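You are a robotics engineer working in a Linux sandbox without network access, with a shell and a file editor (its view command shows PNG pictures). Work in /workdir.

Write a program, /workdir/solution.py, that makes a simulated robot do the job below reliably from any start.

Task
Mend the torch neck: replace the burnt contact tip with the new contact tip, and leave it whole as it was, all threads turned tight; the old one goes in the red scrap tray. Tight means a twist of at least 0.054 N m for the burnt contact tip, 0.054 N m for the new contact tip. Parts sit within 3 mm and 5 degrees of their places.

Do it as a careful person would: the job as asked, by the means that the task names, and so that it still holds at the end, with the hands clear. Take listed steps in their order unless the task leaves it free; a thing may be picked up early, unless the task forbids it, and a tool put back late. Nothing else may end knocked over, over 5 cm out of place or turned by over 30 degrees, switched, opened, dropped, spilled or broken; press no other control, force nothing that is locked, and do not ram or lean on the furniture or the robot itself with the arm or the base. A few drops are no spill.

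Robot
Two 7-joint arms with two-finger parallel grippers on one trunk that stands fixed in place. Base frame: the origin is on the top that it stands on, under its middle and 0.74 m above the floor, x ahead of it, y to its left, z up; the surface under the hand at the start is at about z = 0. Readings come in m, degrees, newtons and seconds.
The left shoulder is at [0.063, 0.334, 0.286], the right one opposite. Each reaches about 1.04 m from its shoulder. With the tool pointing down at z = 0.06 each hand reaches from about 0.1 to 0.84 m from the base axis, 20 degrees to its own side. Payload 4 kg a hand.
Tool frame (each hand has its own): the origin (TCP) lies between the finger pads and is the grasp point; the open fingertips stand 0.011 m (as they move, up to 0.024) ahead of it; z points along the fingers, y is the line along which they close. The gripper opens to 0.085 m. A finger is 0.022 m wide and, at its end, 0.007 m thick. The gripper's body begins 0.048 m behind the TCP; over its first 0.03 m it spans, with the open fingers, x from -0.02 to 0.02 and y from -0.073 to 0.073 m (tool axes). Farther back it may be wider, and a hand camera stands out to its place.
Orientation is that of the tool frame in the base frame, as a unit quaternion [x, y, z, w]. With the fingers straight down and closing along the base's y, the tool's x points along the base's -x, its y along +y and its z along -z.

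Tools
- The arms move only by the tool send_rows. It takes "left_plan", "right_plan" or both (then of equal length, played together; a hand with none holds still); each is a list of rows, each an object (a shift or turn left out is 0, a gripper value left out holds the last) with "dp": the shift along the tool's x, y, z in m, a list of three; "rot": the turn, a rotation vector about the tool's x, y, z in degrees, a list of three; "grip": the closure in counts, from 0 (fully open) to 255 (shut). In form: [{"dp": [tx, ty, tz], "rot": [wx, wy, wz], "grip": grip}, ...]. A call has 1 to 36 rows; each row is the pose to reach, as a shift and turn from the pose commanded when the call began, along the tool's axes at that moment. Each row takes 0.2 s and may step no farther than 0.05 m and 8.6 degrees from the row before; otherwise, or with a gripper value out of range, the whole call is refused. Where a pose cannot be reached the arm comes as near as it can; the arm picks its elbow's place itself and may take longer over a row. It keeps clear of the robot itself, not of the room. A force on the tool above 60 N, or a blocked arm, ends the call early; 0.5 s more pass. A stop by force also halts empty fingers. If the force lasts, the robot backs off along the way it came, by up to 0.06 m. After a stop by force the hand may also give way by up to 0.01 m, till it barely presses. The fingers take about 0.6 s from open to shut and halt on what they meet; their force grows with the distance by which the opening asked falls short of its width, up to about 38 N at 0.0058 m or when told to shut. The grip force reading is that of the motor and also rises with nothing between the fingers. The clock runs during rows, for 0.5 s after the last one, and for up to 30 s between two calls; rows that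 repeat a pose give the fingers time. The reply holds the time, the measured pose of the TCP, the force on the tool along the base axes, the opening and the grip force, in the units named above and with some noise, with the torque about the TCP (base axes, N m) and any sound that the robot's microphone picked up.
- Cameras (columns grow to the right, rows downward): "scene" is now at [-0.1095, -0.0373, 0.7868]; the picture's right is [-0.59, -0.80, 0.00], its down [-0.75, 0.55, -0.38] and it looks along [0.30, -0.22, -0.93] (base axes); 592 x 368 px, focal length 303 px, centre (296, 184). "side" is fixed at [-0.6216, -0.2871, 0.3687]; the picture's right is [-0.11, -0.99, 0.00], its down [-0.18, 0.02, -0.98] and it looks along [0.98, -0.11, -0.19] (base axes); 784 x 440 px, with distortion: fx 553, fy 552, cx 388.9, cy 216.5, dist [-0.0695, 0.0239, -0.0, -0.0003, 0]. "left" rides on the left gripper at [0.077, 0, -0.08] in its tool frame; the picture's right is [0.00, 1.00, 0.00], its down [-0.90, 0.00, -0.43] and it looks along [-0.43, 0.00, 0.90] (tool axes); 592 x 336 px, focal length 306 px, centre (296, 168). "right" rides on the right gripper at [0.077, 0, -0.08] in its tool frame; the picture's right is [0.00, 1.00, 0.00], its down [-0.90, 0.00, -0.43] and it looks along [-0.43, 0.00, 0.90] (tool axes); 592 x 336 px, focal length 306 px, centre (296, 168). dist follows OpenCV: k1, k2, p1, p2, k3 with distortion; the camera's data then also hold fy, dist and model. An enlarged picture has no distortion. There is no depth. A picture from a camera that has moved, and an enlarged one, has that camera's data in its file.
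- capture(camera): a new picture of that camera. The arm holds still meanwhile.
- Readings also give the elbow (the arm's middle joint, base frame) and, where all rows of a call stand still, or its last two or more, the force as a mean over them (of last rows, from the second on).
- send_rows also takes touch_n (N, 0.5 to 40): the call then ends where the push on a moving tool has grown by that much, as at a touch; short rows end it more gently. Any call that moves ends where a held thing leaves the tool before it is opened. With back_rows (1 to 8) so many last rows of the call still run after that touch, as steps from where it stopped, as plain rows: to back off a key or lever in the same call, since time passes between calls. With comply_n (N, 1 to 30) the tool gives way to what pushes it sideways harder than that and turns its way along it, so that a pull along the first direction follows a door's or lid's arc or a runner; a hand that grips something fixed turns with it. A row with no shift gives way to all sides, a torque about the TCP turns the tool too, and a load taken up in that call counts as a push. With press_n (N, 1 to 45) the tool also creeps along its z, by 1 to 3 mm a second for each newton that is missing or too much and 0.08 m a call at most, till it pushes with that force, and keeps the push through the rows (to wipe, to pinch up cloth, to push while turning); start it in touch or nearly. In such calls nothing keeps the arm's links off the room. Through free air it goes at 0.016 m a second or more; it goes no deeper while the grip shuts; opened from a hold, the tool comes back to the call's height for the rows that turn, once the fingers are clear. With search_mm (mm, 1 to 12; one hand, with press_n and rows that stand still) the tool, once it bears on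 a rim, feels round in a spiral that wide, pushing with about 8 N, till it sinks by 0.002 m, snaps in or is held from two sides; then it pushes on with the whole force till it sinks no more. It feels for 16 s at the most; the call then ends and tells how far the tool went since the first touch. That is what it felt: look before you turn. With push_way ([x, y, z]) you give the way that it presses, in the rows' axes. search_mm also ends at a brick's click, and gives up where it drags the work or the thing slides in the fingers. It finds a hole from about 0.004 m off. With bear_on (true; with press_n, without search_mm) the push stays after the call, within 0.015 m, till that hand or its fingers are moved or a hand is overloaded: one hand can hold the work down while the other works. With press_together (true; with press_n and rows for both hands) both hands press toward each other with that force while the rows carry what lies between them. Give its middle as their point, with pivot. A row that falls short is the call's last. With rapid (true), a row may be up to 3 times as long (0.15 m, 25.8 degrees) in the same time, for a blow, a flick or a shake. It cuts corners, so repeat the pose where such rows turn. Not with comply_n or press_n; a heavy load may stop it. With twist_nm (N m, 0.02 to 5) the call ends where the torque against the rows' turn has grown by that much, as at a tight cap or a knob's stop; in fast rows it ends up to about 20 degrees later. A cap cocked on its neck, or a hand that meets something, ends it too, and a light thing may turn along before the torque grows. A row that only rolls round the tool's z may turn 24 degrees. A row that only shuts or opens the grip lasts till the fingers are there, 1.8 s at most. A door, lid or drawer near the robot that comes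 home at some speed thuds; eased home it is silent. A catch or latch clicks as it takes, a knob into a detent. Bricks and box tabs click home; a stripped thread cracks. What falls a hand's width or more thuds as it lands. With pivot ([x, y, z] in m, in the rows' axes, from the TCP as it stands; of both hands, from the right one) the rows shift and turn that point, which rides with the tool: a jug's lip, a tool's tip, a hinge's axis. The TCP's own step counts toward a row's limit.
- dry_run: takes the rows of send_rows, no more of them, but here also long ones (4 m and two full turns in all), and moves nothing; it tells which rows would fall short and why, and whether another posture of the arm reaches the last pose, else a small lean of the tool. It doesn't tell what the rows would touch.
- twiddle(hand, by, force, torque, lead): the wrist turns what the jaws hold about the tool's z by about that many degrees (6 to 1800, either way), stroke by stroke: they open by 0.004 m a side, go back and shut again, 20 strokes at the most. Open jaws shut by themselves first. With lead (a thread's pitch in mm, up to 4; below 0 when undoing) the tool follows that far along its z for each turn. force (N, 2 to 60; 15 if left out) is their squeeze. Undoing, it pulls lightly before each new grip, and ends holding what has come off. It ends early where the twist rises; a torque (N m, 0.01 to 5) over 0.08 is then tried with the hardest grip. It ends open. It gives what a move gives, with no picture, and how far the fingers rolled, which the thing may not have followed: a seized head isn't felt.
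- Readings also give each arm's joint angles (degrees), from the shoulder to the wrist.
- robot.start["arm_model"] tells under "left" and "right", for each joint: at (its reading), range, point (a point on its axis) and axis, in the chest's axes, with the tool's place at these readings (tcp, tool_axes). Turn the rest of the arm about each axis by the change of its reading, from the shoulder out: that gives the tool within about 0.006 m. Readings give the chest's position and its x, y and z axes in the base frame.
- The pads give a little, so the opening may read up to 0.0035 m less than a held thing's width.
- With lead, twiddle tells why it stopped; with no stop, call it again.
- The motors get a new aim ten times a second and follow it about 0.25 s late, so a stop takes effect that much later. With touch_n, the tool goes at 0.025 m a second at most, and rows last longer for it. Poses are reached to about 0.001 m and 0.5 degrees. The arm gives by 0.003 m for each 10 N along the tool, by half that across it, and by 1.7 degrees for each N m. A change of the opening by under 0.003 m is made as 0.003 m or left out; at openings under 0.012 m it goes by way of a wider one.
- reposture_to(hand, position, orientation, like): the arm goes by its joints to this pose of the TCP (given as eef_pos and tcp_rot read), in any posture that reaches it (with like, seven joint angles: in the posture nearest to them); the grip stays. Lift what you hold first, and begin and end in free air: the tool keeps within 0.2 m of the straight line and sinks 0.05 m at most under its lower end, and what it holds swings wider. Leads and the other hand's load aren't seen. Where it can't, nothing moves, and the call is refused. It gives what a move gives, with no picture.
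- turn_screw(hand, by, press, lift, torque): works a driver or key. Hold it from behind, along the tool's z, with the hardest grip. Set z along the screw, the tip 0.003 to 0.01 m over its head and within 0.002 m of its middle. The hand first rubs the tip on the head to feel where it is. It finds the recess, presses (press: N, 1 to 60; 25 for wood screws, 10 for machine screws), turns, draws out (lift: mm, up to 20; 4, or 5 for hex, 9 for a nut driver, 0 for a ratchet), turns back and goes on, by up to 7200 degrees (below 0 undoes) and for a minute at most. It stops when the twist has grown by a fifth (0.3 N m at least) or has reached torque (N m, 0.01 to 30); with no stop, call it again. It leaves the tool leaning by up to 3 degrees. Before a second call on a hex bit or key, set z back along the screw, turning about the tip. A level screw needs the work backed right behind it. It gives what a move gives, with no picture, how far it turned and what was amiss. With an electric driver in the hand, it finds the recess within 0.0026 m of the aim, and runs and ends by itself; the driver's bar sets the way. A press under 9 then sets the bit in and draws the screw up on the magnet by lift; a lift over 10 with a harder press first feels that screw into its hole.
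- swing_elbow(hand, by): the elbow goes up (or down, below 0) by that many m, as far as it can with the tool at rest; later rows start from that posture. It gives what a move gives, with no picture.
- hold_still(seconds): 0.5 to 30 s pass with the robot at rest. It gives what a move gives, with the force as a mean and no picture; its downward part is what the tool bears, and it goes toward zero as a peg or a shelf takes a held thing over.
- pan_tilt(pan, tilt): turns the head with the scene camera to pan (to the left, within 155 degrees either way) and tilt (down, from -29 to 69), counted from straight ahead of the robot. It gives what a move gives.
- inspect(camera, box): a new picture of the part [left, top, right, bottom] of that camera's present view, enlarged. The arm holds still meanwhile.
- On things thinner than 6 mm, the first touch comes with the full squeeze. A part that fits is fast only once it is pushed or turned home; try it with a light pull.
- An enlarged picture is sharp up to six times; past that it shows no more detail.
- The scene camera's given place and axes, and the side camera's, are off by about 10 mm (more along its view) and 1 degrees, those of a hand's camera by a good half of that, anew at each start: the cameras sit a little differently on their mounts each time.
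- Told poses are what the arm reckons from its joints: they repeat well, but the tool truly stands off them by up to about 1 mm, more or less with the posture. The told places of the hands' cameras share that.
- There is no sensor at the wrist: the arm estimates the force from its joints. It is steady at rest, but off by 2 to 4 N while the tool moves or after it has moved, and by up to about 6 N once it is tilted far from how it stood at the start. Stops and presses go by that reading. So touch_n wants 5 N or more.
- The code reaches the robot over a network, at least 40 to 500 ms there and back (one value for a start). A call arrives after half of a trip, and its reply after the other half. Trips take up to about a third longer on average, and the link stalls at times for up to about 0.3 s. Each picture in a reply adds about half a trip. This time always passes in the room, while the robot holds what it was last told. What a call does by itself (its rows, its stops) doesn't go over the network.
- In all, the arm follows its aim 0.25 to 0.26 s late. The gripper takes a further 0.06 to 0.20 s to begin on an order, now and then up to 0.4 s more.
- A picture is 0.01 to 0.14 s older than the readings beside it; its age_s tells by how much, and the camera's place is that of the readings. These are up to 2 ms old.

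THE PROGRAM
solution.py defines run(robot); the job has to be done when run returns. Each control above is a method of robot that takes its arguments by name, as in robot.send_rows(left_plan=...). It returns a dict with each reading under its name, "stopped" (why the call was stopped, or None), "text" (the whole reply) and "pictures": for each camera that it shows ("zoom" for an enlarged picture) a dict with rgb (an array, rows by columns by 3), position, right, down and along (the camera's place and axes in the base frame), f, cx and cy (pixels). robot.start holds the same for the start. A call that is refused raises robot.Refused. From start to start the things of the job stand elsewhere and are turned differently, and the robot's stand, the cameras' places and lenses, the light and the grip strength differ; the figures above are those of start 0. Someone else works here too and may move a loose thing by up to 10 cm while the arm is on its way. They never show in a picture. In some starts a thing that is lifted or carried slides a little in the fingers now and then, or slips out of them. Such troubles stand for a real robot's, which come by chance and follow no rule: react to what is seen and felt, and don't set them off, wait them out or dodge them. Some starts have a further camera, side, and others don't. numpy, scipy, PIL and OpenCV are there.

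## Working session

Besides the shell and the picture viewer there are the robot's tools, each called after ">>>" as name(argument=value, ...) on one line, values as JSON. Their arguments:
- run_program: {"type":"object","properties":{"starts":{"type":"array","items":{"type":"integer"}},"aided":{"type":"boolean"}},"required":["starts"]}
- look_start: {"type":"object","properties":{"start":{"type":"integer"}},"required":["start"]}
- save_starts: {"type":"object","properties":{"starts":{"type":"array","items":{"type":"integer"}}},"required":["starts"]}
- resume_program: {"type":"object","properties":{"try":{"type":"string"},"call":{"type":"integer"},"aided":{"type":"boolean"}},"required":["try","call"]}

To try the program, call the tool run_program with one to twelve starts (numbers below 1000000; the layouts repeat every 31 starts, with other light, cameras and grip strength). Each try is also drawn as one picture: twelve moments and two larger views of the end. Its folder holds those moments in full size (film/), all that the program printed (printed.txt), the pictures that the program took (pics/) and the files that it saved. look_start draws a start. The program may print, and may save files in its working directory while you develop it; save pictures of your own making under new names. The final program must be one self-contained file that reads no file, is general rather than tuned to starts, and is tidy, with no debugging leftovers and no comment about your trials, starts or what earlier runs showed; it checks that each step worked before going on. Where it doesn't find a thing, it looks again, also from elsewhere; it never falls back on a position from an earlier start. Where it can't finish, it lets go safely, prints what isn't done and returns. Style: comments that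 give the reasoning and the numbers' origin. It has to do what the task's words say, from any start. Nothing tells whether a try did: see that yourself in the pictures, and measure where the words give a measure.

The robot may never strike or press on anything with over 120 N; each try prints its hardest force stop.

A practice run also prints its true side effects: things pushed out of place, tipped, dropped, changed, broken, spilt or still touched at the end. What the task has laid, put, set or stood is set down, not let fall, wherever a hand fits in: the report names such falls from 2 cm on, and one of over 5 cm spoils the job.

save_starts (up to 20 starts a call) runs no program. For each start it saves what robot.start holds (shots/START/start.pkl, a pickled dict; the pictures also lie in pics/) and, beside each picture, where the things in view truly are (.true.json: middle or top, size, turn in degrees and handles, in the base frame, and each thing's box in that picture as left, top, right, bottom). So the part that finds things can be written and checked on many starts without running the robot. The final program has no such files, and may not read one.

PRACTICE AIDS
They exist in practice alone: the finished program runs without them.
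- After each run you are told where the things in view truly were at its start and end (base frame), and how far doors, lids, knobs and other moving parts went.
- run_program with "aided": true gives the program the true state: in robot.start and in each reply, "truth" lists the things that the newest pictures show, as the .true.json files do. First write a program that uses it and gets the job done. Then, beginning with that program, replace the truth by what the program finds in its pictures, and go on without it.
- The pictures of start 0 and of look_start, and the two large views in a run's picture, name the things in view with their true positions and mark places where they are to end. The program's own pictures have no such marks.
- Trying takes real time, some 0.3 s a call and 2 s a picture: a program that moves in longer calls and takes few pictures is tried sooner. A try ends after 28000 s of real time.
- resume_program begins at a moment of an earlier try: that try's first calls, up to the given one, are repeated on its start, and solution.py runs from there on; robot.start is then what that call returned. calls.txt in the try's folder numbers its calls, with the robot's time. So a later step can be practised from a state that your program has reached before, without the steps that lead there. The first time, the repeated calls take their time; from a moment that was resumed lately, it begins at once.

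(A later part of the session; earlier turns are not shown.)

```bash
cd /workdir && cat src/e_arm.py src/f_hold.py src/g_bench.py
```

```text
# ---------------------------------------------------------------- reach, clearance and routes

class Chain:
    """One arm's joints. All methods work on many postures at once; angles are in radians."""

    def __init__(self, start, side):
        model = start['arm_model'][side]
        origin, axes = np.array(start['chest position']), np.array(start['chest axes']).T
        self.zero, self.limits = np.radians(model['at']), np.radians(model['range'])
        self.ways = np.array([unit(axes @ way) for way in model['axis']])
        self.points = origin + np.array(model['point']) @ axes.T
        self.tcp = origin + axes @ model['tcp']
        self.tool = Rotation.from_matrix(axes @ np.array(model['tool_axes']).T).as_matrix()
        self.shoulder = np.append(self.points[0, :2], self.points[1, 2])
        self.upper_arm, self.forearm = np.linalg.norm(np.diff(self.points[1::2], axis=0), axis=1)
        foot = self.shoulder * [1, 1, 0]
        self.column = [Solid.rod(foot, self.shoulder, 0.048),
                       Solid.rod(self.shoulder - 0.08 * UP, self.shoulder + 0.06 * UP, 0.066)]

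    def forward(self, joints):
        """TCP, tool axes, and a point and the direction of each joint's axis."""
        angles = np.atleast_2d(joints) - self.zero
        axes, shift = np.broadcast_to(np.eye(3), (len(angles), 3, 3)), 0
        points, ways = np.empty((2, len(angles), 7, 3))
        for i in range(7):
            points[:, i], ways[:, i] = axes @ self.points[i] + shift, axes @ self.ways[i]
            axes = axes @ Rotation.from_rotvec(angles[:, i, None] * self.ways[i]).as_matrix()
            shift = points[:, i] - axes @ self.points[i]
        return axes @ self.tcp + shift, axes @ self.tool, points, ways

    def posture(self, tcp, tool, swivel=0.0):
        """Joint angles for these tool poses, and how far (rad) they keep from their stops; below 0 if out of reach.

        The third joint swivels the elbow out of the upright plane and is given. Newton's method aims
        the tool with five others, and the last one then rolls it."""
        out, free = tcp - WRIST_SETBACK * tool[..., 2] - self.shoulder, [0, 1, 3, 4, 5]
        joints = np.tile(np.radians([0, 35, 0, 90, 0, 55, 0]), (len(tcp), 1))
        joints[:, 0], joints[:, 2] = self.ways[0, 2] * np.arctan2(out[:, 1], out[:, 0]), swivel
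        for _ in range(14):
            now_tcp, now_tool, points, ways = self.forward(joints)
            aim = now_tool[..., 2]
            miss = np.hstack([tcp - now_tcp, WRIST_SETBACK * (tool[..., 2] - aim)])
            rates = np.concatenate([np.cross(ways, now_tcp[:, None] - points),
                                    np.cross(ways, WRIST_SETBACK * aim[:, None])], axis=2)[:, free]
            change = np.linalg.solve(rates @ rates.transpose(0, 2, 1) + 1e-5 * np.eye(5), rates @ miss[..., None])[..., 0]
            joints[:, free] += change * np.minimum(1, 0.4 / (np.abs(change).max(1, keepdims=True) + 1e-9))
        joints[:, 6] = np.arctan2((np.cross(now_tool[..., 0], tool[..., 0]) * ways[:, 6]).sum(1),
                                  (now_tool[..., 0] * tool[..., 0]).sum(1))
        joints = wrapped(joints)
        slack = np.minimum(joints - self.limits[:, 0], self.limits[:, 1] - joints).min(1)
        return joints, np.where(np.linalg.norm(miss, axis=1) < 0.001, slack, -1.0)

    def easy_posture(self, solids, tcp, tool):
        """A posture for a few poses close together, clear of stops and solids and with the elbow as high as that
        allows. It is given for the first of them; None if there is none."""
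        for swivel in np.radians([0, -15, 15, -30, 30, -45, 45]):
            joints, slack = self.posture(tcp, tool, swivel)
            points = self.forward(joints)[2]
            if slack.min() > JOINT_MARGIN and self.links_clearance(solids, points[:, 3], points[:, 5]).min() > 0.005:
                return joints[0]
        return None

    def raised_elbow(self, tcp, tool):
        """Elbow and wrist with the elbow at its highest, and the slack (m) that the arm then has.

        The elbow's limit keeps the wrist 0.243 m from the shoulder, the wrist bends 117 degrees, and the
        arm can't get round the pole, which it meets 115 degrees from straight ahead."""
        wrist = tcp - WRIST_SETBACK * tool[..., 2]
        span = np.linalg.norm(wrist - self.shoulder, axis=-1, keepdims=True)
        out = (wrist - self.shoulder) / span
        rise = UP - out[..., 2:] * out
        along = (span ** 2 + self.upper_arm ** 2 - self.forearm ** 2) / (2 * span)
        aside = np.sqrt(np.maximum(self.upper_arm ** 2 - along ** 2, 0))
        elbow = self.shoulder + along * out + aside * rise / (np.linalg.norm(rise, axis=-1, keepdims=True) + 1e-9)
        bend = np.arccos(np.clip(((wrist - elbow) * tool[..., 2]).sum(-1) / self.forearm, -1, 1))
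        swing = np.abs(np.arctan2(out[..., 1], out[..., 0]))
        slack = np.min([span[..., 0] - 0.265, self.upper_arm + self.forearm - 0.02 - span[..., 0],
                        0.2 * (np.radians(110) - bend), 0.4 * (np.radians(115) - swing)], axis=0)
        return elbow, wrist, slack

    def links_clearance(self, solids, elbow, wrist):
        """Upper arm and forearm are taken as rows of balls of 60 mm radius."""
        shares = np.linspace(0, 1, 6)[:, None, None]
        balls = np.concatenate([elbow + 0.5 * shares * (self.shoulder - elbow), elbow + shares * (wrist - elbow)])
        return np.min([solid.distance(balls).min(0) for solid in solids], axis=0) - 0.06

    def solids(self, joints, opening):
        tcp, tool, points, _ = self.forward(joints)
        return [*self.column, Solid.rod(self.shoulder, points[0, 3], 0.056),
                Solid(points[0, 3], [0.062] * 3, rounding=0.062), Solid.rod(points[0, 3], points[0, 5], 0.054),
                *[solid.moved(tcp[0], tool[0]) for solid in HAND_BODY + finger_solids(opening)]]


@functools.cache
def hand_skins(opening):
    """Points on the hand's surface, piece by piece: dense on the fingers, which go into the tight places."""
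    return ([solid.skin(0.004 if i % 5 < 2 else 0.01) for i, solid in enumerate(finger_solids(opening))]
            + [solid.grown(0.002).skin(0.016) for solid in HAND_BODY])


def clearance(solids, skins, tcp, tool, enough, overhead=1.0):
    """The least distance from the skins to the solids at each tool pose, counted up to `enough`."""
    middles = np.array([skin.mean(0) for skin in skins])
    radii = np.array([np.linalg.norm(skin - middle, axis=1).max() for skin, middle in zip(skins, middles)])
    turned = tool.transpose(0, 2, 1)
    middles = tcp[:, None] + middles @ turned
    least = np.full(len(tcp), enough)
    for solid in solids:
        rough = solid.distance(middles)
        least = np.minimum(least, np.where(rough.min(1) < 0, rough.min(1) - 0.005, enough))
        for k in np.flatnonzero((rough - radii < least[:, None]).any(0)):
            near = np.flatnonzero((rough[:, k] - radii[k] < least) & (least > -0.005))
            if len(near):
                gaps = solid.distance(tcp[near, None] + skins[k] @ turned[near], overhead)
                least[near] = np.minimum(least[near], gaps.min(1))
    return least


def travel(start, goal):
    """Roughly how far the hand's outermost parts go between two postures."""
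    return np.linalg.norm((goal - start) * JOINT_LEVERS, axis=-1)


def trace(corners, step):
    """Postures along straight legs between the corners, about a step (m) apart. The corners are among them."""
    return np.vstack([corners[:1]] + [np.linspace(a, b, int(travel(a, b) / step) + 2)[1:]
                                      for a, b in zip(corners, corners[1:])])


def detours(chain, start, goal, count, spread, rng):
    """Courses from one posture to another over two random corners, one near each end and mostly above it."""
    ends = np.array([start, goal])
    shares = rng.uniform(0, 0.5, (count, 2, 3)) * (rng.random((count, 2, 3)) < 0.6)
    blends = (ends + (ends[::-1] - ends) * shares[..., [0, 0, 0, 0, 1, 1, 2]]).reshape(-1, 7)
    tcp, tool, _, _ = chain.forward(blends)
    size, lift = (np.repeat(rng.random((count, 1)), 2, 0) * most for most in (spread, 0.25))
    top = chain.forward(ends)[0][:, 2:].max() + size * lift
    tcp[:, :2] += size * rng.normal(0, 0.08, (len(tcp), 2))
    tcp[:, 2:] += (top - tcp[:, 2:]) * np.minimum(1, 2.5 * rng.random(size.shape))
    leans = np.cross(tool[..., 2], -UP) * np.minimum(size, 1) * rng.random(size.shape) + size * rng.normal(0, 0.15, tcp.shape)
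    corners, slack = chain.posture(tcp, Rotation.from_rotvec(leans).as_matrix() @ tool, blends[:, 2])
    corners[:, 6] = blends[:, 6]
    return [np.array([start, *pair, goal]) for pair, least in zip(corners.reshape(-1, 2, 7), slack.reshape(-1, 2).min(1))
            if least > JOINT_MARGIN]


def plan_route(chain, solids, skins, start, goal, keep_low, rng):
    """The corners of a short way between two postures that touches nothing, or None."""
    for count, spread in ((0, 0), (50, 0.5), (120, 1.0), (250, 1.5)):
        found = []
        for course in detours(chain, start, goal, count, spread, rng) if count else [np.array([start, goal])]:
            tcp, tool, points, _ = chain.forward(trace(course, 0.014))
            cost = travel(course[:-1], course[1:]).sum() + 2 * keep_low * tcp[:, 2].max()
            if any(cost > best for best, _ in found):
                continue
            gaps = np.minimum(clearance(solids + chain.column, skins, tcp, tool, 0.025),
                              chain.links_clearance(solids, points[:, 3], points[:, 5]) + 0.005)
            # The wanted gap grows from what the two ends have to 25 mm.
            steps = np.arange(len(gaps))
            wanted = np.minimum(0.025, np.minimum(gaps[0] + 0.002 * steps, gaps[-1] + 0.002 * steps[::-1]))
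            lack = (wanted - gaps).max()
            if np.all(gaps > np.minimum(wanted - 0.001, 0.5 * wanted)) and (count or lack < 0.003):
                found.append((cost + 25 * lack, course))
        if found:
            return min(found, key=lambda entry: entry[0])[1][1:]
    return None


# ---------------------------------------------------------------- ways to hold a part

@dataclasses.dataclass(eq=False)
class Hold:
    """The tool's pose in a part's frame, with the opening before and after the jaws shut."""
    tcp: np.ndarray
    tool: np.ndarray
    opening: float
    width: float

    @property
    def slant(self):
        """Degrees between the fingers and the part's axis; 0 is straight from its upper end."""
        return angle_between(-self.tool[:, 2], UP)

    def at(self, middles, frames):
        """The tool's poses for a part at these places and with these axes."""
        return middles + frames @ self.tcp, frames @ self.tool


def shank_hold(part, slant, dip):
    """Pads on the shank, as low as the collar allows. Their lowest corner reaches `dip` past the axis."""
    cos, sin = np.cos(np.radians(slant)), np.sin(np.radians(slant))
    tool = frame([-sin, 0, -cos], np.array([cos, 0, -sin]))
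    pad = Solid.spanning(-PAD_HALF_WIDTH, PAD_HALF_WIDTH, 0, 0, -PAD_LENGTH, 0).skin(0.0005) @ tool.T
    fingertip = np.array([-dip - pad[:, 0].min(), 0, 0])
    # In the plane of the pads a collar is 7.5 mm wide to each side; they keep 2.5 mm above it.
    fingertip[2] = part.shank[0] + 0.0025 - pad[np.abs(pad[:, 0] + fingertip[0]) < 0.0075, 2].min()
    return Hold(fingertip - fingertip_lead(part.width) * tool[:, 2], tool, round(part.width + 0.014, 3), part.width)


def top_hold(part):
    return shank_hold(part, 0, PAD_HALF_WIDTH)


def slanted_holds(part):
    """Holds that take a lying part off the bench and stand it upright, with about half the turn at each end."""
    return [shank_hold(part, slant, part.width / 2 - 0.0011) for slant in (50, 54, 46, 58, 42, 62)]


def spun_frames(pose, step=15):
    """A turned part may be held from any side: all round if it is upright, else from near above."""
    if upright(pose):
        return np.array([frame(pose[1], level(spin)) for spin in range(0, 360, step)])
    return np.array([turn(pose[1], spin) @ frame(pose[1], UP) for spin in (0, 5, -5, 10, -10)])


def room(chain, solids, tcp, tool, openings, enough=0.012):
    """The least gap that hand and arm keep at each pose. Heights are known well and the hand comes down
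    by feel, so a gap over something's top counts sixfold."""
    elbow, wrist, slack = chain.raised_elbow(tcp, tool)
    least = np.minimum(np.minimum(0.5 * slack, chain.links_clearance(solids, elbow, wrist) - 0.005), enough)
    for opening in openings:
        alive = np.flatnonzero(least > -0.005)
        gaps = clearance(solids + chain.column, hand_skins(opening), tcp[alive], tool[alive], enough, 6.0)
        least[alive] = np.minimum(least[alive], gaps)
    return least


def free_grips(chain, solids, part, pose):
    """Grips that lift a lying part out of a tight place, best first, as (worth, tcp, tool, hold).

    Random grips are bred toward the most room. The pads may take any cylindrical stretch or the two
    end faces, a little off centre or askew, since shutting jaws draw the part into line."""
    rng, axes, found = np.random.default_rng(0), frame(pose[1], UP), []
    skin = np.vstack([solid.skin(0.003) for solid in part.solids])
    kinds = [(2 * radius, (low, high), 0) for low, high, radius in part.cylinders if 2 * radius > 0.009]
    kinds += [(part.length, (0, 0), 90)] if part.length < 0.06 else []
    for (width, (low, high), across), flip, spare in itertools.product(kinds, (0, 180), (0.004, 0.007)):
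        opening = round(width + 2 * spare, 3)
        square = frame([-1, 0, 0], -UP) @ turn(UP, across + flip)
        bearing_line = np.outer(np.linspace(low, high, 12) if not across else [-width / 2, width / 2], UP)
        # Genes: slant, lean and skew (degrees), and the fingertips' place in the part's frame.
        middle = [-part.lying_slope * (not across), 0, 0, -0.003, 0, (low + high) / 2]
        spread = np.array([8 if across else 22, 16, 8, 0.002, 0.004 if across else 0.001, 0.002 if across else 0.008])
        genes = middle + spread * rng.normal(size=(600, 6))
        for generation in range(5):
            tool = Rotation.from_euler('ZXY', genes[:, [1, 2, 0]], degrees=True).as_matrix() @ square

            def from_fingertips(points):
                return np.moveaxis((points - genes[:, None, 3:]) @ tool, -1, 0)
            x, y, z = from_fingertips(bearing_line)
            borne = ((np.abs(x) < PAD_HALF_WIDTH - 0.0015) & (z < -0.0015)).mean(1)
            x, y, z = from_fingertips(skin)
            swept = (np.abs(x) < PAD_HALF_WIDTH + 0.0015) & (z < 0.0015)
            valid = borne > 0.9 if across else borne * (high - low) >= min(0.005, 0.9 * (high - low))
            if not across:
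                valid &= ~(swept & (np.hypot(skin[:, 0], skin[:, 1]) > width / 2 + 0.001)).any(1)
            keep = np.flatnonzero(valid & (np.abs(genes[:, 2]) < 22))
            if not len(keep):
                break
            tcp = pose[0] + (genes[keep, 3:] - fingertip_lead(width) * tool[keep, :, 2]) @ axes.T
            gaps = np.minimum(room(chain, solids, tcp, axes @ tool[keep], (opening, width), 0.007),
                              opening / 2 - (np.abs(y) * swept).max(1)[keep])
            firmness = np.minimum(borne[keep] * (high - low), 0.012) if not across else 0.006
            worth = gaps + 0.15 * firmness - 3e-5 * np.abs(genes[keep, :3]) @ [0.3, 0.5, 1]
            order = np.argsort(-worth)[:10]
            best, best_tool = genes[keep[order[0]]], tool[keep[order[0]]]
            offspring = np.repeat(genes[keep[order]], 15, 0)
            genes = np.vstack([genes[keep[order]], offspring + 0.4 * 0.75 ** generation * spread * rng.normal(size=offspring.shape)])
        else:
            if gaps[order[0]] > 0.0005:
                held_tool = Rotation.from_euler('ZY', [best[1], best[0] * (not across)], degrees=True).as_matrix() @ square
                fingertips = best[3:] - held_tool[:, 1] * (best[3:] @ held_tool[:, 1])
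                hold = Hold(fingertips - fingertip_lead(width) * held_tool[:, 2], held_tool, opening, width)
                found.append((worth[order[0]], tcp[order[0]], axes @ best_tool, hold))
    return sorted(found, key=lambda grip: -grip[0])


# ---------------------------------------------------------------- what is known of the workplace

class Bench:
    def __init__(self):
        self.clamp = self.leaflet = self.holder = self.tray = None    # each (x, y, yaw)
        self.robot = POLE + HEAD
        self.wall = []
        self.parts = {}             # the pose of each part whose place is known
        self.last_seen = {}         # and where the others last were
        self.overviews = []
        self.surface = self.spots = np.zeros((0, 3))

    def forget(self, part):
        """Takes a part's place as no longer known, and returns where it last was."""
        if part in self.parts:
            self.last_seen[part] = self.parts.pop(part)
        return self.last_seen.get(part)

    def solids(self, *without):
        solids = self.robot + self.wall
        for shape, pose in ((CLAMP, self.clamp), (NECK, self.clamp), (LEAFLET, self.leaflet),
                            (HOLDER, self.holder), (TRAY, self.tray)):
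            if pose is not None and shape not in without:
                solids = solids + [solid.placed(pose) for solid in shape]
        for part, pose in self.parts.items():
            if part not in without:
                solids = solids + part.solids_at(pose)
        return solids

    def gap_at(self, points, *without):
        return np.min([solid.distance(points) for solid in self.solids(*without)], axis=0)

    def standing_screens(self):
        """The tall things, behind which a part may be hidden."""
        screens = [solid.placed(self.clamp) for solid in CLAMP[1:4]]
        return screens + ([LEAFLET[0].placed(self.leaflet)] if self.leaflet is not None else [])

    def floor_at(self, point):
        """The height of what a part at this point would lie on."""
        bases = ((CLAMP[0], self.clamp), (HOLDER[0], self.holder), (TRAY[0], self.tray))
        return max([solid.centre[2] + solid.half[2] for solid, pose in bases
                    if pose is not None and solid.placed(pose).distance(point * [1, 1, 0]) < 0], default=0.0)

    def over_neck(self, pose):
        return np.linalg.norm(pose[0][:2] - self.clamp[:2]) < 0.02

    def in_tray(self, pose):
        return TRAY[0].placed(self.tray).distance(pose[0] * [1, 1, 0]) < -0.002

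    def map_spots(self, columns):
        """Places on the bench where something may be set down: seen to be wood, and 6 cm from the bench's
        edge, from other people's things and from whatever no picture shows."""
        grid = pose_grid(self.clamp, 0.5, 0.01, [0.0])
        known = np.min([self.gap_at(grid)] + [solid.distance(grid) for solid in columns], axis=0) < 0.02
        wood = np.max([view.votes('wood', grid, 1)[0] for view in self.overviews], axis=0) > 0.3
        side = int(np.sqrt(len(grid)))
        inland = distance_transform_edt(np.pad((known | wood).reshape(side, side), 1))[1:-1, 1:-1] * 0.01
        self.surface, self.spots = grid[inland.ravel() > 0.02], grid[wood & (inland.ravel() > 0.06)]

    def bears(self, point):
        return np.linalg.norm(self.surface[:, :2] - point[:2], axis=1).min() < 0.035

    def open_spots(self, gap, *without):
        return self.spots[self.gap_at(self.spots + 0.003 * UP, *without) > gap]

    def wall_off(self, arm_solids):
        """Behind the leaflet there may be a wall. Stay short of the leaflet's back, or of where the robot
        already was."""
        if self.leaflet is None:
            return
        back = level(self.clamp[2] + 90)
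        back *= np.sign(back[:2] @ (self.leaflet[:2] - self.clamp[:2]))
        things = arm_solids + [solid.placed(self.leaflet) for solid in LEAFLET]
        farthest = max((solid.skin(0.05) @ back).max() for solid in things)
        self.wall = [Solid(back * (farthest + 0.5), [0.5, 2, 2], turn(UP, bearing(back)))]


def best_turns(chain, solids, hold, pose, enough=0.02):
    """The tool's poses for a hold on a part at this pose, with the room that each has; roomiest first."""
    tcp, tool = hold.at(pose[0], spun_frames(pose, 10))
    gaps = room(chain, solids, tcp, tool, (hold.opening, hold.width), enough)
    if upright(pose):
        gaps = 0.7 * gaps + 0.3 * np.minimum(gaps, np.minimum(np.roll(gaps, 1), np.roll(gaps, -1)))
    return [(gaps[i], tcp[i], tool[i]) for i in np.argsort(-gaps.round(4), kind='stable')]


def staging_poses(chain, bench, part, holds, near, shunned=()):
    """Poses on the open bench from which one of these holds can take the part, best first and unlike each other.

    The part may roll a little when it is let go, so the neighbouring headings must do as well."""
    spots, headings, solids = bench.open_spots(0.025, part), np.arange(0, 360, 15), bench.solids(part)
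    lying = [part.lying((0, 0), heading) for heading in headings]
    middles = (spots[:, None] + lying[0][0] + np.zeros((len(headings), 1))).reshape(-1, 3)
    frames = np.tile([frame(axis, UP) for _, axis in lying], (len(spots), 1, 1))
    holds = [min(holds, key=lambda hold: hold.slant), max(holds, key=lambda hold: hold.slant)]
    each = [room(chain, solids, *hold.at(middles, frames), [hold.opening], 0.03) for hold in holds]
    gaps = np.max(each, axis=0).reshape(len(spots), len(headings))
    gaps = 0.5 * gaps + 0.5 * np.minimum(gaps, np.minimum(np.roll(gaps, 1, 1), np.roll(gaps, -1, 1)))
    way = np.linalg.norm(spots - near * [1, 1, 0], axis=1) + np.linalg.norm(spots[:, :2] - bench.clamp[:2], axis=1)
    worth = np.where(gaps > 0.006, gaps - 0.02 * way[:, None], -np.inf).ravel()

    def strike(pose):
        worth[(np.linalg.norm(middles - pose[0], axis=1) < 0.035) & (frames[..., 2] @ pose[1] > 0.9)] = -np.inf
    for pose in shunned:
        strike(pose)
    while np.isfinite(worth.max(initial=-np.inf)):
        i = np.argmax(worth)
        pose, hold = (middles[i], frames[i, :, 2]), holds[int(each[1][i] > each[0][i])]
        strike(pose)
        rolled = np.array([turn(UP, by) @ frames[i] for by in (0, -10, 10)])
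        if chain.easy_posture(solids, *hold.at(pose[0], rolled)) is not None:
            yield pose
```

```bash
cd /workdir && cat src/h_hand.py src/i_scout.py
```

```text
# ---------------------------------------------------------------- the working hand

class Setback(Exception):
    """Something went otherwise than planned; the step can be tried again."""


class NoWay(Setback):
    """The arm found no clear way to where it was to go."""


class Hand:
    def __init__(self, robot, side, bench):
        self.robot, self.side, self.bench = robot, side, bench
        self.chain = Chain(robot.start, side)
        self.rng = np.random.default_rng(0)
        self.part = self.hold = None    # what it holds, and how
        self.camera_error, self.tint = np.zeros(6), None
        self.lens = View(robot.start['pictures'][side], None)
        self.note(robot.start)

    def note(self, reply):
        self.reply, self.stopped = reply, reply['stopped']
        self.tcp = np.array(reply[self.side + '_eef_pos'])
        self.tool = Rotation.from_quat(reply[self.side + '_tcp_rot']).as_matrix()
        self.joints = np.radians(reply[self.side + '_joint angles'])
        self.width = reply[self.side + '_gripper_width']

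    # ---- jaws

    def rest(self):
        """Lets the arm come to rest. The jaws shut further if their load has slipped out."""
        stopped = self.stopped
        self.note(self.robot.hold_still(seconds=0.5))
        self.stopped = stopped
        if self.part and self.width < self.part.width / 2:
            part, self.part = self.part, None
            self.bench.last_seen[part] = self.part_pose()
            raise Setback(f'the {part.name} slipped out of the fingers')

    def moved(self, reply):
        self.note(reply)
        if self.part and (self.stopped or self.width < self.part.width / 2):
            self.rest()

    def send(self, rows, **options):
        self.moved(self.robot.send_rows(**{self.side + '_plan': rows}, **options))

    def part_pose(self):
        axes = self.tool @ self.hold.tool.T
        return self.tcp - axes @ self.hold.tcp, axes[:, 2]

    def set_opening(self, opening):
        if abs(opening - self.width) > 0.001:
            self.send([{'grip': int(np.clip(round(255 * (1 - opening / FULL_OPENING)), 0, 255))}])

    def grasp(self, part, hold):
        self.send([{'grip': 255}])
        if self.width < part.width / 2:
            self.set_opening(hold.opening)
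            return False
        self.part, self.hold = part, hold
        self.bench.forget(part)
        return True

    def release(self):
        self.bench.parts[self.part], self.part = self.part_pose(), None
        self.set_opening(max(self.hold.opening, self.width + 0.01))

    def skins(self):
        skins = hand_skins(round(self.width, 3))
        if self.part:
            skins = skins + [(solid.skin(0.005) - self.hold.tcp) @ self.hold.tool for solid in self.part.solids]
        return skins

    # ---- short moves

    def rows(self, tcps, tools):
        """Rows count from the pose last commanded. Reckoning them from the measured one makes up for the sag."""
        turns = Rotation.from_matrix(self.tool.T @ tools).as_rotvec(degrees=True)
        return [{'dp': list(shift), 'rot': list(rot)} for shift, rot in zip((tcps - self.tcp) @ self.tool, turns)]

    def straight_rows(self, tcp, tool, step):
        """Rows of this length to a pose, turning at most 8 degrees each."""
        whole = Rotation.from_matrix(self.tool.T @ tool).as_rotvec()
        count = max(min(np.linalg.norm(tcp - self.tcp) / step, 36), np.degrees(np.linalg.norm(whole)) / 8, 1)
        shares = np.linspace(0, 1, int(np.ceil(count)) + 1)[1:, None]
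        return self.rows(self.tcp + shares * (tcp - self.tcp), self.tool @ Rotation.from_rotvec(shares * whole).as_matrix())

    def allows(self, rows):
        """Whether the robot, which keeps its own distance from its body, would follow these rows."""
        return 'every row is in reach' in self.robot.dry_run(**{self.side + '_plan': rows})['text']

    def slide(self, tcp, tool=None, step=0.02, **options):
        """A short straight move. The joints stick within a millimetre, so fine aiming is done on the way."""
        self.send(self.straight_rows(tcp, self.tool if tool is None else tool, step), **options)

    def feel(self, tcp, force=6.0):
        """Goes straight there unless it touches something first, and returns how far short it stopped.

        The force reading drifts by some newtons in motion, so an early touch is tried again, harder."""
        way = unit(tcp - self.tcp)
        self.slide(tcp, step=0.002, touch_n=force)
        if self.stopped and (tcp - self.tcp) @ way > 0.007:
            self.slide(tcp, step=0.002, touch_n=force + 3)
        return (tcp - self.tcp) @ way

    def way_out(self, tcp, tool, opening, length, *without):
        """The roomier way to or from a grip: along the fingers, or upward within the plane of the pads."""
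        ways = [-length * tool[:, 2], length * unit(UP - tool[:, 1] * tool[2, 1])]
        gaps = [clearance(self.bench.solids(*without), hand_skins(opening), np.linspace(tcp, tcp + way, 8)[1:],
                          np.tile(tool, (7, 1, 1)), 0.008).min() for way in ways]
        return ways[int(gaps[1] > gaps[0] + 0.001)]

    def withdraw(self, length, *without):
        self.slide(self.tcp + self.way_out(self.tcp, self.tool, round(self.width, 3), length, *without))

    # ---- long moves

    def efforts(self, tcps, tools):
        """How far the arm has to go to each of these poses."""
        return travel(self.joints, self.chain.posture(np.array(tcps), np.array(tools))[0])

    def ranked(self, turns, least=0.003, plenty=0.012):
        """Of these (gap, tcp, tool), the poses with enough room; the handiest first."""
        turns = [option for option in turns if option[0] > least]
        if not turns:
            return []
        gaps, tcps, tools = zip(*turns)
        return [turns[i][1:] for i in np.argsort(self.efforts(tcps, tools) - 80 * np.minimum(gaps, plenty))]

    def swing(self, joints, tcp, tool):
        """One leg of a route. Close to its own body the robot refuses to go by its joints, but follows rows."""
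        try:
            self.moved(self.robot.reposture_to(hand=self.side, position=list(tcp), like=list(np.degrees(joints)),
                                               orientation=list(Rotation.from_matrix(tool).as_quat())))
        except self.robot.Refused:
            tcps, tools, _, _ = self.chain.forward(trace(np.array([self.joints, joints]), 0.013))
            shares = np.linspace(0, 1, len(tcps))[:, None]
            rows = self.rows(tcps + (1 - shares) * (self.tcp - tcps[0]) + shares * (tcp - tcps[-1]), tools)[1:]
            if len(rows) > 36 or not self.allows(rows):
                return False
            self.send(rows)
        if self.stopped:
            raise Setback(f'the arm was stopped on its way ({self.stopped})')
        return True

    def go(self, tcp, tool, then=None):
        """Goes there by a clear route. True if it got there, and can slide on to the point `then`."""
        solids, then = [BENCH] + self.bench.solids(), tcp if then is None else then
        goal = self.chain.easy_posture(solids, np.array([tcp, then]), np.array([tool, tool]))
        for wider in (0, 0.015, 0.03) if goal is not None else ():
            body = [solid.grown(wider) for solid in self.bench.robot + self.chain.column] if wider else []
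            corners = plan_route(self.chain, solids + body, self.skins(), self.joints, goal, self.part is not None, self.rng)
            if corners is None:
                break
            if all(self.swing(*corner) for corner in zip(corners[:-1], *self.chain.forward(corners)[:2])):
                if self.swing(goal, tcp, tool):
                    return then is tcp or self.allows(self.straight_rows(then, tool, 0.02))
        return False

    def go_to_one(self, options, purpose):
        """Tries the options (hover point, tool axes, final point, anything) in turn, and returns the one taken."""
        for option in itertools.islice(options, 12):
            if self.go(*option[:3]):
                return option
        raise NoWay(f'found no way to {purpose}')

    def begin_turn(self, hover, point, opening, spans, *without):
        """Hovers upright where the hand has room, at the point, to turn by one of these spans (degrees, to the
        left above 0). Returns its axes and that span."""
        tools = np.array([pointing_down(yaw) for yaw in range(0, 360, 10)])
        points = np.tile(point, (len(tools), 1))
        gaps = room(self.chain, self.bench.solids(*without), points, tools, [opening], 0.03)
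        gaps[self.chain.posture(points, tools)[1] < JOINT_MARGIN] = -1
        for span in spans:
            least = np.min([np.roll(gaps, -np.sign(span) * k) for k in range(abs(span) // 10 + 1)], axis=0)
            for _, tool in self.ranked(zip(least, points, tools), 0.002, 0.015)[:6:2]:
                stroke = np.array([turn(UP, share * span) @ tool for share in np.linspace(0, 1, 9)])
                if self.go(hover, tool) and self.allows(self.rows(points[:9], stroke)):
                    return tool, span
        raise NoWay('found no room to turn the hand over the neck')

    # ---- its camera

    def view(self, picture, calibrated):
        """The told TCP and the nominal mount place the camera more steadily than the picture's own data."""
        if self.tint is None:
            self.tint = bench_tint(picture)
        view = View(picture, self.tint)
        tool = view.axes @ CAMERA_AXES.T
        view.position = self.tcp + tool @ CAMERA_PLACE
        view.screens = [solid.moved(self.tcp, tool).grown(0.0005 if calibrated else 0.006)
                        for solid in finger_solids(self.width)]
        view.screens += [solid.grown(0.002) for solid in self.bench.robot + self.chain.column]
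        return view.remounted(self.camera_error) if calibrated else view

    def overview(self, calibrated=True):
        self.rest()
        view = self.view(self.robot.capture(camera=self.side)['pictures'][self.side], calibrated)
        if self.part:
            view.screens += [solid.grown(0.004) for solid in self.part.solids_at(self.part_pose())]
        return view

    def close_up(self, point, radius, calibrated=True):
        """An enlarged picture of what lies within the radius of a point."""
        self.rest()
        self.lens.position, self.lens.axes = self.tcp + self.tool @ CAMERA_PLACE, self.tool @ CAMERA_AXES
        window = self.lens.remounted(self.camera_error).window(point, radius)
        return self.view(self.robot.inspect(camera=self.side, box=window)['pictures']['zoom'], calibrated)

    def look_at(self, point, reach, avoiding=()):
        """Brings the camera to where it sees all round the point, steeply, and not as the given views did."""
        leans = [np.eye(3)] + [turn(level(way), lean) for lean in (18, 36) for way in range(0, 360, 45)]
        tools = np.array([lean @ pointing_down(yaw) for lean in leans for yaw in range(0, 360, 30)] * 2)
        distances = np.repeat([reach, reach + 0.08], len(tools) // 2)
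        sights = tools @ turn([0, 1, 0], -18)[:, 2]     # a little above the picture's middle, clear of the fingers
        eyes = point - distances[:, None] * sights
        tcps = eyes - tools @ CAMERA_PLACE
        solids = self.bench.solids()
        gaps = room(self.chain, solids, tcps, tools, [round(self.width, 3)], 0.02)
        around, efforts = point + ring(0.018, 0.004, n=8), self.efforts(tcps, tools)
        screens = [solid for solid in solids + self.chain.column if solid.distance(point) > 0.002]

        def cost(i):
            return (efforts[i] + 2 * distances[i] + 1.5 * sights[i, 2] - 10 * gaps[i]
                    + 1.5 * hidden(around, eyes[i], screens).mean()
                    + sum(angle_between(sights[i], point - view.position) < 22 for view in avoiding))
        order = sorted(np.flatnonzero((gaps > 0.008) & (sights[:, 2] < -0.7)), key=cost)
        self.go_to_one(((tcps[i], tools[i], None) for i in order), 'look there')


# ---------------------------------------------------------------- looking round

class Scout:
    """Keeps what is known of the bench up to date, with the head's camera and the working hand's."""

    def __init__(self, robot):
        self.robot, self.bench, self.hand = robot, Bench(), None
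        self.chains = {side: Chain(robot.start, side) for side in ('left', 'right')}
        self.scene_tint = None
        self.sightings = {}     # the close-ups of each part where it now is

    # ---- the workplace

    def arm_solids(self, side, reply):
        return self.chains[side].solids(np.radians(reply[side + '_joint angles']), reply[side + '_gripper_width'])

    def scene_view(self, picture, reply):
        if self.scene_tint is None:
            self.scene_tint = bench_tint(picture)
        view = View(picture, self.scene_tint)
        arms = self.arm_solids('left', reply) + self.arm_solids('right', reply)
        view.screens = [solid.grown(0.006) for solid in POLE + arms]
        return view

    def scene_views(self, pan, around=None):
        """The head's picture with this pan, and an enlarged one round a point.

        The head's camera is off by up to 3 cm, and differently with each pan; the clamp shows by how much."""
        reply = self.robot.pan_tilt(pan=float(np.clip(pan, -150, 150)), tilt=68)
        views = [self.scene_view(self.robot.capture(camera='scene')['pictures']['scene'], reply)]
        if around is not None:
            zoom = self.robot.inspect(camera='scene', box=views[0].window(around, 0.24))
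            views.append(self.scene_view(zoom['pictures']['zoom'], reply))
        clamp = self.bench.clamp
        if clamp is not None:
            seen, score = search(views, clamp_template, pose_grid(clamp, 0.056, 0.008, clamp[2:]), 0.008, 2)
            for view in views if score > 0.25 else ():
                view.position += (clamp - seen) * [1, 1, 0]
        return views

    def survey(self):
        bench, start = self.bench, self.robot.start
        clamp = find_clamp([self.scene_view(start['pictures']['scene'], start)])
        for pan in (0, -50, 50, -100, 100):
            if clamp is None:
                clamp = find_clamp(self.scene_views(pan))
        if clamp is None:
            raise Setback("didn't find the torch neck in its clamp")

        # An arm can't point down within 0.25 m of its own shoulder, so the farther one works.
        side, idle = ('left', 'right') if clamp[1] < 0 else ('right', 'left')
        self.hand = Hand(self.robot, side, bench)
        bench.robot = POLE + HEAD + self.arm_solids(idle, self.park(idle))
        pan = pan_toward(clamp)
        ahead = self.scene_views(pan, clamp * [1, 1, 0])
        closer = find_clamp(ahead)
        bench.clamp = clamp if closer is None else closer
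        views = self.scene_views(pan + 70) + self.scene_views(pan - 70) + ahead
        bench.leaflet, bench.tray = find_leaflet(views[:3], bench.clamp), find_tray(views)
        bench.wall_off(self.arm_solids(side, start))
        bench.parts[NOZZLE] = NOZZLE.standing(bench.clamp, NOZZLE_SEAT)
        bench.overviews = views

    def park(self, side):
        """Turns the idle arm out to its own side, upper arm upright, so that it is slim and out of the way."""
        joints = [-90, -5, 0, 95, 0, 90, self.robot.start[side + '_joint angles'][6]]
        tcp, tool, _, _ = self.chains[side].forward(np.radians(joints))
        try:
            return self.robot.reposture_to(hand=side, position=list(tcp[0]), like=joints,
                                           orientation=list(Rotation.from_matrix(tool[0]).as_quat()))
        except self.robot.Refused:
            return self.robot.hold_still(seconds=0.5)

    def calibrate(self):
        """Measures the clamp and the hand camera's mount together, then the things round the clamp."""
        bench, hand = self.bench, self.hand
        torch, overviews, close_ups = bench.clamp * [1, 1, 0], [], []
        tool, span = hand.begin_turn(torch + 0.29 * UP, torch + 0.29 * UP, FULL_OPENING, (130, -130, 90, -90))
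        for share, height in ((0, 0.29), (0.5, 0.21), (1, 0.29)):
            if share:
                hand.go(torch + height * UP, turn(UP, share * span) @ tool)
            overviews.append(hand.overview(calibrated=False))
            close_ups.append(hand.close_up(torch + 0.06 * UP, 0.095, calibrated=False))
        near = pose_grid(bench.clamp, 0.024, 0.008, bench.clamp[2] + np.array([-5, 0, 5]))
        error, clamp, support = fit_camera_and_clamp(close_ups, search(close_ups, clamp_template, near, 0.008, 5)[0])
        if support < 0.6:
            raise Setback("couldn't measure the clamp")
        hand.camera_error = error

        shift = (clamp - bench.clamp) * [1, 1, 0]
        for view in bench.overviews:
            view.position += shift
        overviews = [view.remounted(error) for view in overviews]
        bench.clamp, bench.overviews = clamp, bench.overviews + overviews
        bench.parts[NOZZLE] = NOZZLE.standing(clamp, NOZZLE_SEAT)
        bench.holder, bench.tray = find_holder(overviews), find_tray(bench.overviews)
        if bench.leaflet is not None:
            near = pose_grid(bench.leaflet + shift, 0.02, 0.01, bench.leaflet[2] + np.arange(-6, 7, 3))
            bench.leaflet = search(bench.overviews, leaflet_template, near, 0.01, 3)[0]
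        bench.map_spots(hand.chain.column)

    # ---- loose things

    def look_round(self, hints, centre, reach):
        """Yields places with the hand camera's picture of each: the hints first, then the bench round the centre."""
        def places():
            yield from hints
            unseen = self.bench.spots
            while len(unseen):
                spot = unseen[np.argmin(np.abs(np.linalg.norm(unseen - centre, axis=1) - 0.12))]
                unseen = unseen[np.linalg.norm(unseen - spot, axis=1) > 0.7 * reach]
                yield spot

        for spot in itertools.islice(places(), 16):
            try:
                self.hand.look_at(spot, reach)
            except NoWay:
                continue
            yield spot, self.hand.overview()

    def locate_tray(self, last=None):
        centre = (self.bench.clamp if last is None else last) * [1, 1, 0]
        for _, overview in self.look_round([] if last is None else [centre], centre, 0.3):
            self.bench.tray = find_tray([overview])
            if self.bench.tray is not None:
                return
        raise Setback("didn't find the scrap tray")

    def candidates(self, part, views):
        """Points where these views show a patch that could be the part, and that no known thing accounts for."""
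        bench, points = self.bench, []
        others = bench.standing_screens() + [solid.grown(0.004) for other, pose in bench.parts.items()
                                             if other is not part for solid in other.solids_at(pose)]
        for view in views:
            points += [point for point in view.blobs(part.look, part.lying_height, 1.2e-4, 2.5 * part.width * part.length)
                       if bench.bears(point) and not hidden(point, view.position, others)]
        return distinct(points, 0.025)

    def close_up(self, part, point):
        view = self.hand.close_up(point, 0.75 * part.length)
        view.screens += self.bench.standing_screens()
        return view

    def locate(self, part):
        """Finds a part: where it last was, then wherever a picture hints at it, then all round."""
        bench, tried = self.bench, []
        last = bench.forget(part)
        if last is not None and bench.over_neck(last) and self.rise_on_neck(part, last) is not None:
            return
        centre = (bench.clamp if last is None else last[0]) * [1, 1, 0]

        def hints():
            if last is None:
                yield from self.candidates(part, bench.overviews[::-1])[:3]
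            yield centre
            yield from self.candidates(part, self.scene_views(pan_toward(centre), centre))[:3]

        for spot, overview in self.look_round(hints(), centre, 0.22):
            points = [point for point in self.candidates(part, [overview])
                      if sum(np.linalg.norm(point - other) < 0.02 for other in tried) < 2]
            for point in sorted(points, key=lambda point: np.linalg.norm(point - spot))[:2]:
                tried.append(point)
                view = self.close_up(part, point)
                pose, support = recognise(view, part, point, bench.floor_at(point))
                if support > 0.42:
                    bench.parts[part], self.sightings[part] = pose, [view]
                    return
        raise Setback(f"didn't find the {part.name}")

    def look_again(self, part):
        """Measures a part anew from where the hand is, if that shows it. It must still be about where it was."""
        pose = self.bench.parts[part]
        view = self.close_up(part, pose[0])
        if view.shows(np.vstack(part.outline(pose, any_frame(pose[1])[:, 0])[-1][1])).mean() < 0.3:
            return
        lean = 0.1 if upright(pose) else 4
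        alone, support = fit_part([view], part, pose, (0.003, 0.003, 0.001), lean)
        if support < 0.38 or np.linalg.norm(alone[0] - pose[0]) > 0.006:
            self.bench.forget(part)
            raise Setback(f'the {part.name} is no longer where it was')
        if upright(pose) or np.linalg.norm(alone[0] - pose[0]) > 0.003 or angle_between(alone[1], pose[1]) > 6:
            self.sightings[part], self.bench.parts[part] = [view], alone
        else:
            self.sightings[part].append(view)
            self.bench.parts[part] = fit_part(self.sightings[part], part, alone, 0.002, lean, (0.002, 0.001, 0.0006))[0]

    def rise_on_neck(self, part, last):
        """How far above its seat a part stands on the neck, as seen from above; None if it isn't there."""
        bench, hand = self.bench, self.hand
        seat = part.standing(bench.clamp, part.seat)
        expected = np.clip(last[0][2] - seat[0][2], 0, 0.02)
        bench.parts[part] = part.standing(bench.clamp, part.seat + expected)
        hand.set_opening(top_hold(part).opening)
        turns = best_turns(hand.chain, bench.solids(), top_hold(part), (seat[0] + (part.length + expected) * UP, UP))
        hand.go_to_one(((tcp, tool, None) for tcp, tool in hand.ranked(turns)[::2]), 'look at the neck')
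        view = hand.close_up(seat[0] + part.length / 3 * UP, 0.035)
        pose, support = max((fit_part([view], part, (seat[0] + rise * UP, UP), (0.0004, 0.0004, 0.004), 0.1)
                             for rise in (0, 0.006, 0.012, 0.018)), key=lambda fit: fit[1])
        if support < 0.55:
            bench.forget(part)
            return None
        bench.parts[part] = pose
        return pose[0][2] - seat[0][2]

    def is_bare(self, spot):
        """Whether the hand's camera sees nothing but wood round this spot."""
        points = spot + np.vstack([ring(radius, 0.004, n=16) for radius in (0.007, 0.014, 0.021)])
        votes, _ = self.hand.overview().votes('wood', points, 1)
        return np.mean(votes < -0.3) < 0.12

    def measure_hold(self):
        """Where the held tip really sits in the fingers. If it isn't where it was, it may have slid or swung."""
        hand = self.hand
        middle, axis = hand.part_pose()
        view = hand.close_up(middle, 0.032)
        pose, support = fit_part([view], hand.part, (middle, axis), 0.002, 4)
        if support < 0.75:
            guesses = [(middle + slid * way, turn(hand.tool[:, 1], swung) @ axis)
                       for way in (-axis, hand.tool[:, 2]) for slid in (0, 0.005, 0.01) for swung in (0, -15, 15)]
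            pose, support = max((fit_part([view], hand.part, guess, 0.004, 10) for guess in guesses), key=lambda fit: fit[1])
        if support > 0.45:
            axes = frame(pose[1], (hand.tool @ hand.hold.tool.T)[:, 0])
            hand.hold = dataclasses.replace(hand.hold, tcp=(hand.tcp - pose[0]) @ axes, tool=axes.T @ hand.tool)

    def neck_offset(self, sight):
        """How far to the side the neck's top seems from here. The held tip is seen with the same errors, so
        they cancel. Along the line of sight one picture tells too little."""
        expected, aside = NECK_RING.standing(self.bench.clamp, NECK_RING.seat), np.cross(UP, sight)
        view = self.hand.close_up(expected[0], 0.012)
        view.screens += self.hand.part.solids_at(self.hand.part_pose())
        pose, support = fit_part([view], NECK_RING, expected, 0.002, 0.1, (0.003, 0.0015, 0.0008, 0.0005))
        return aside * ((pose[0] - expected[0]) @ aside) * (support > 0.5)
```

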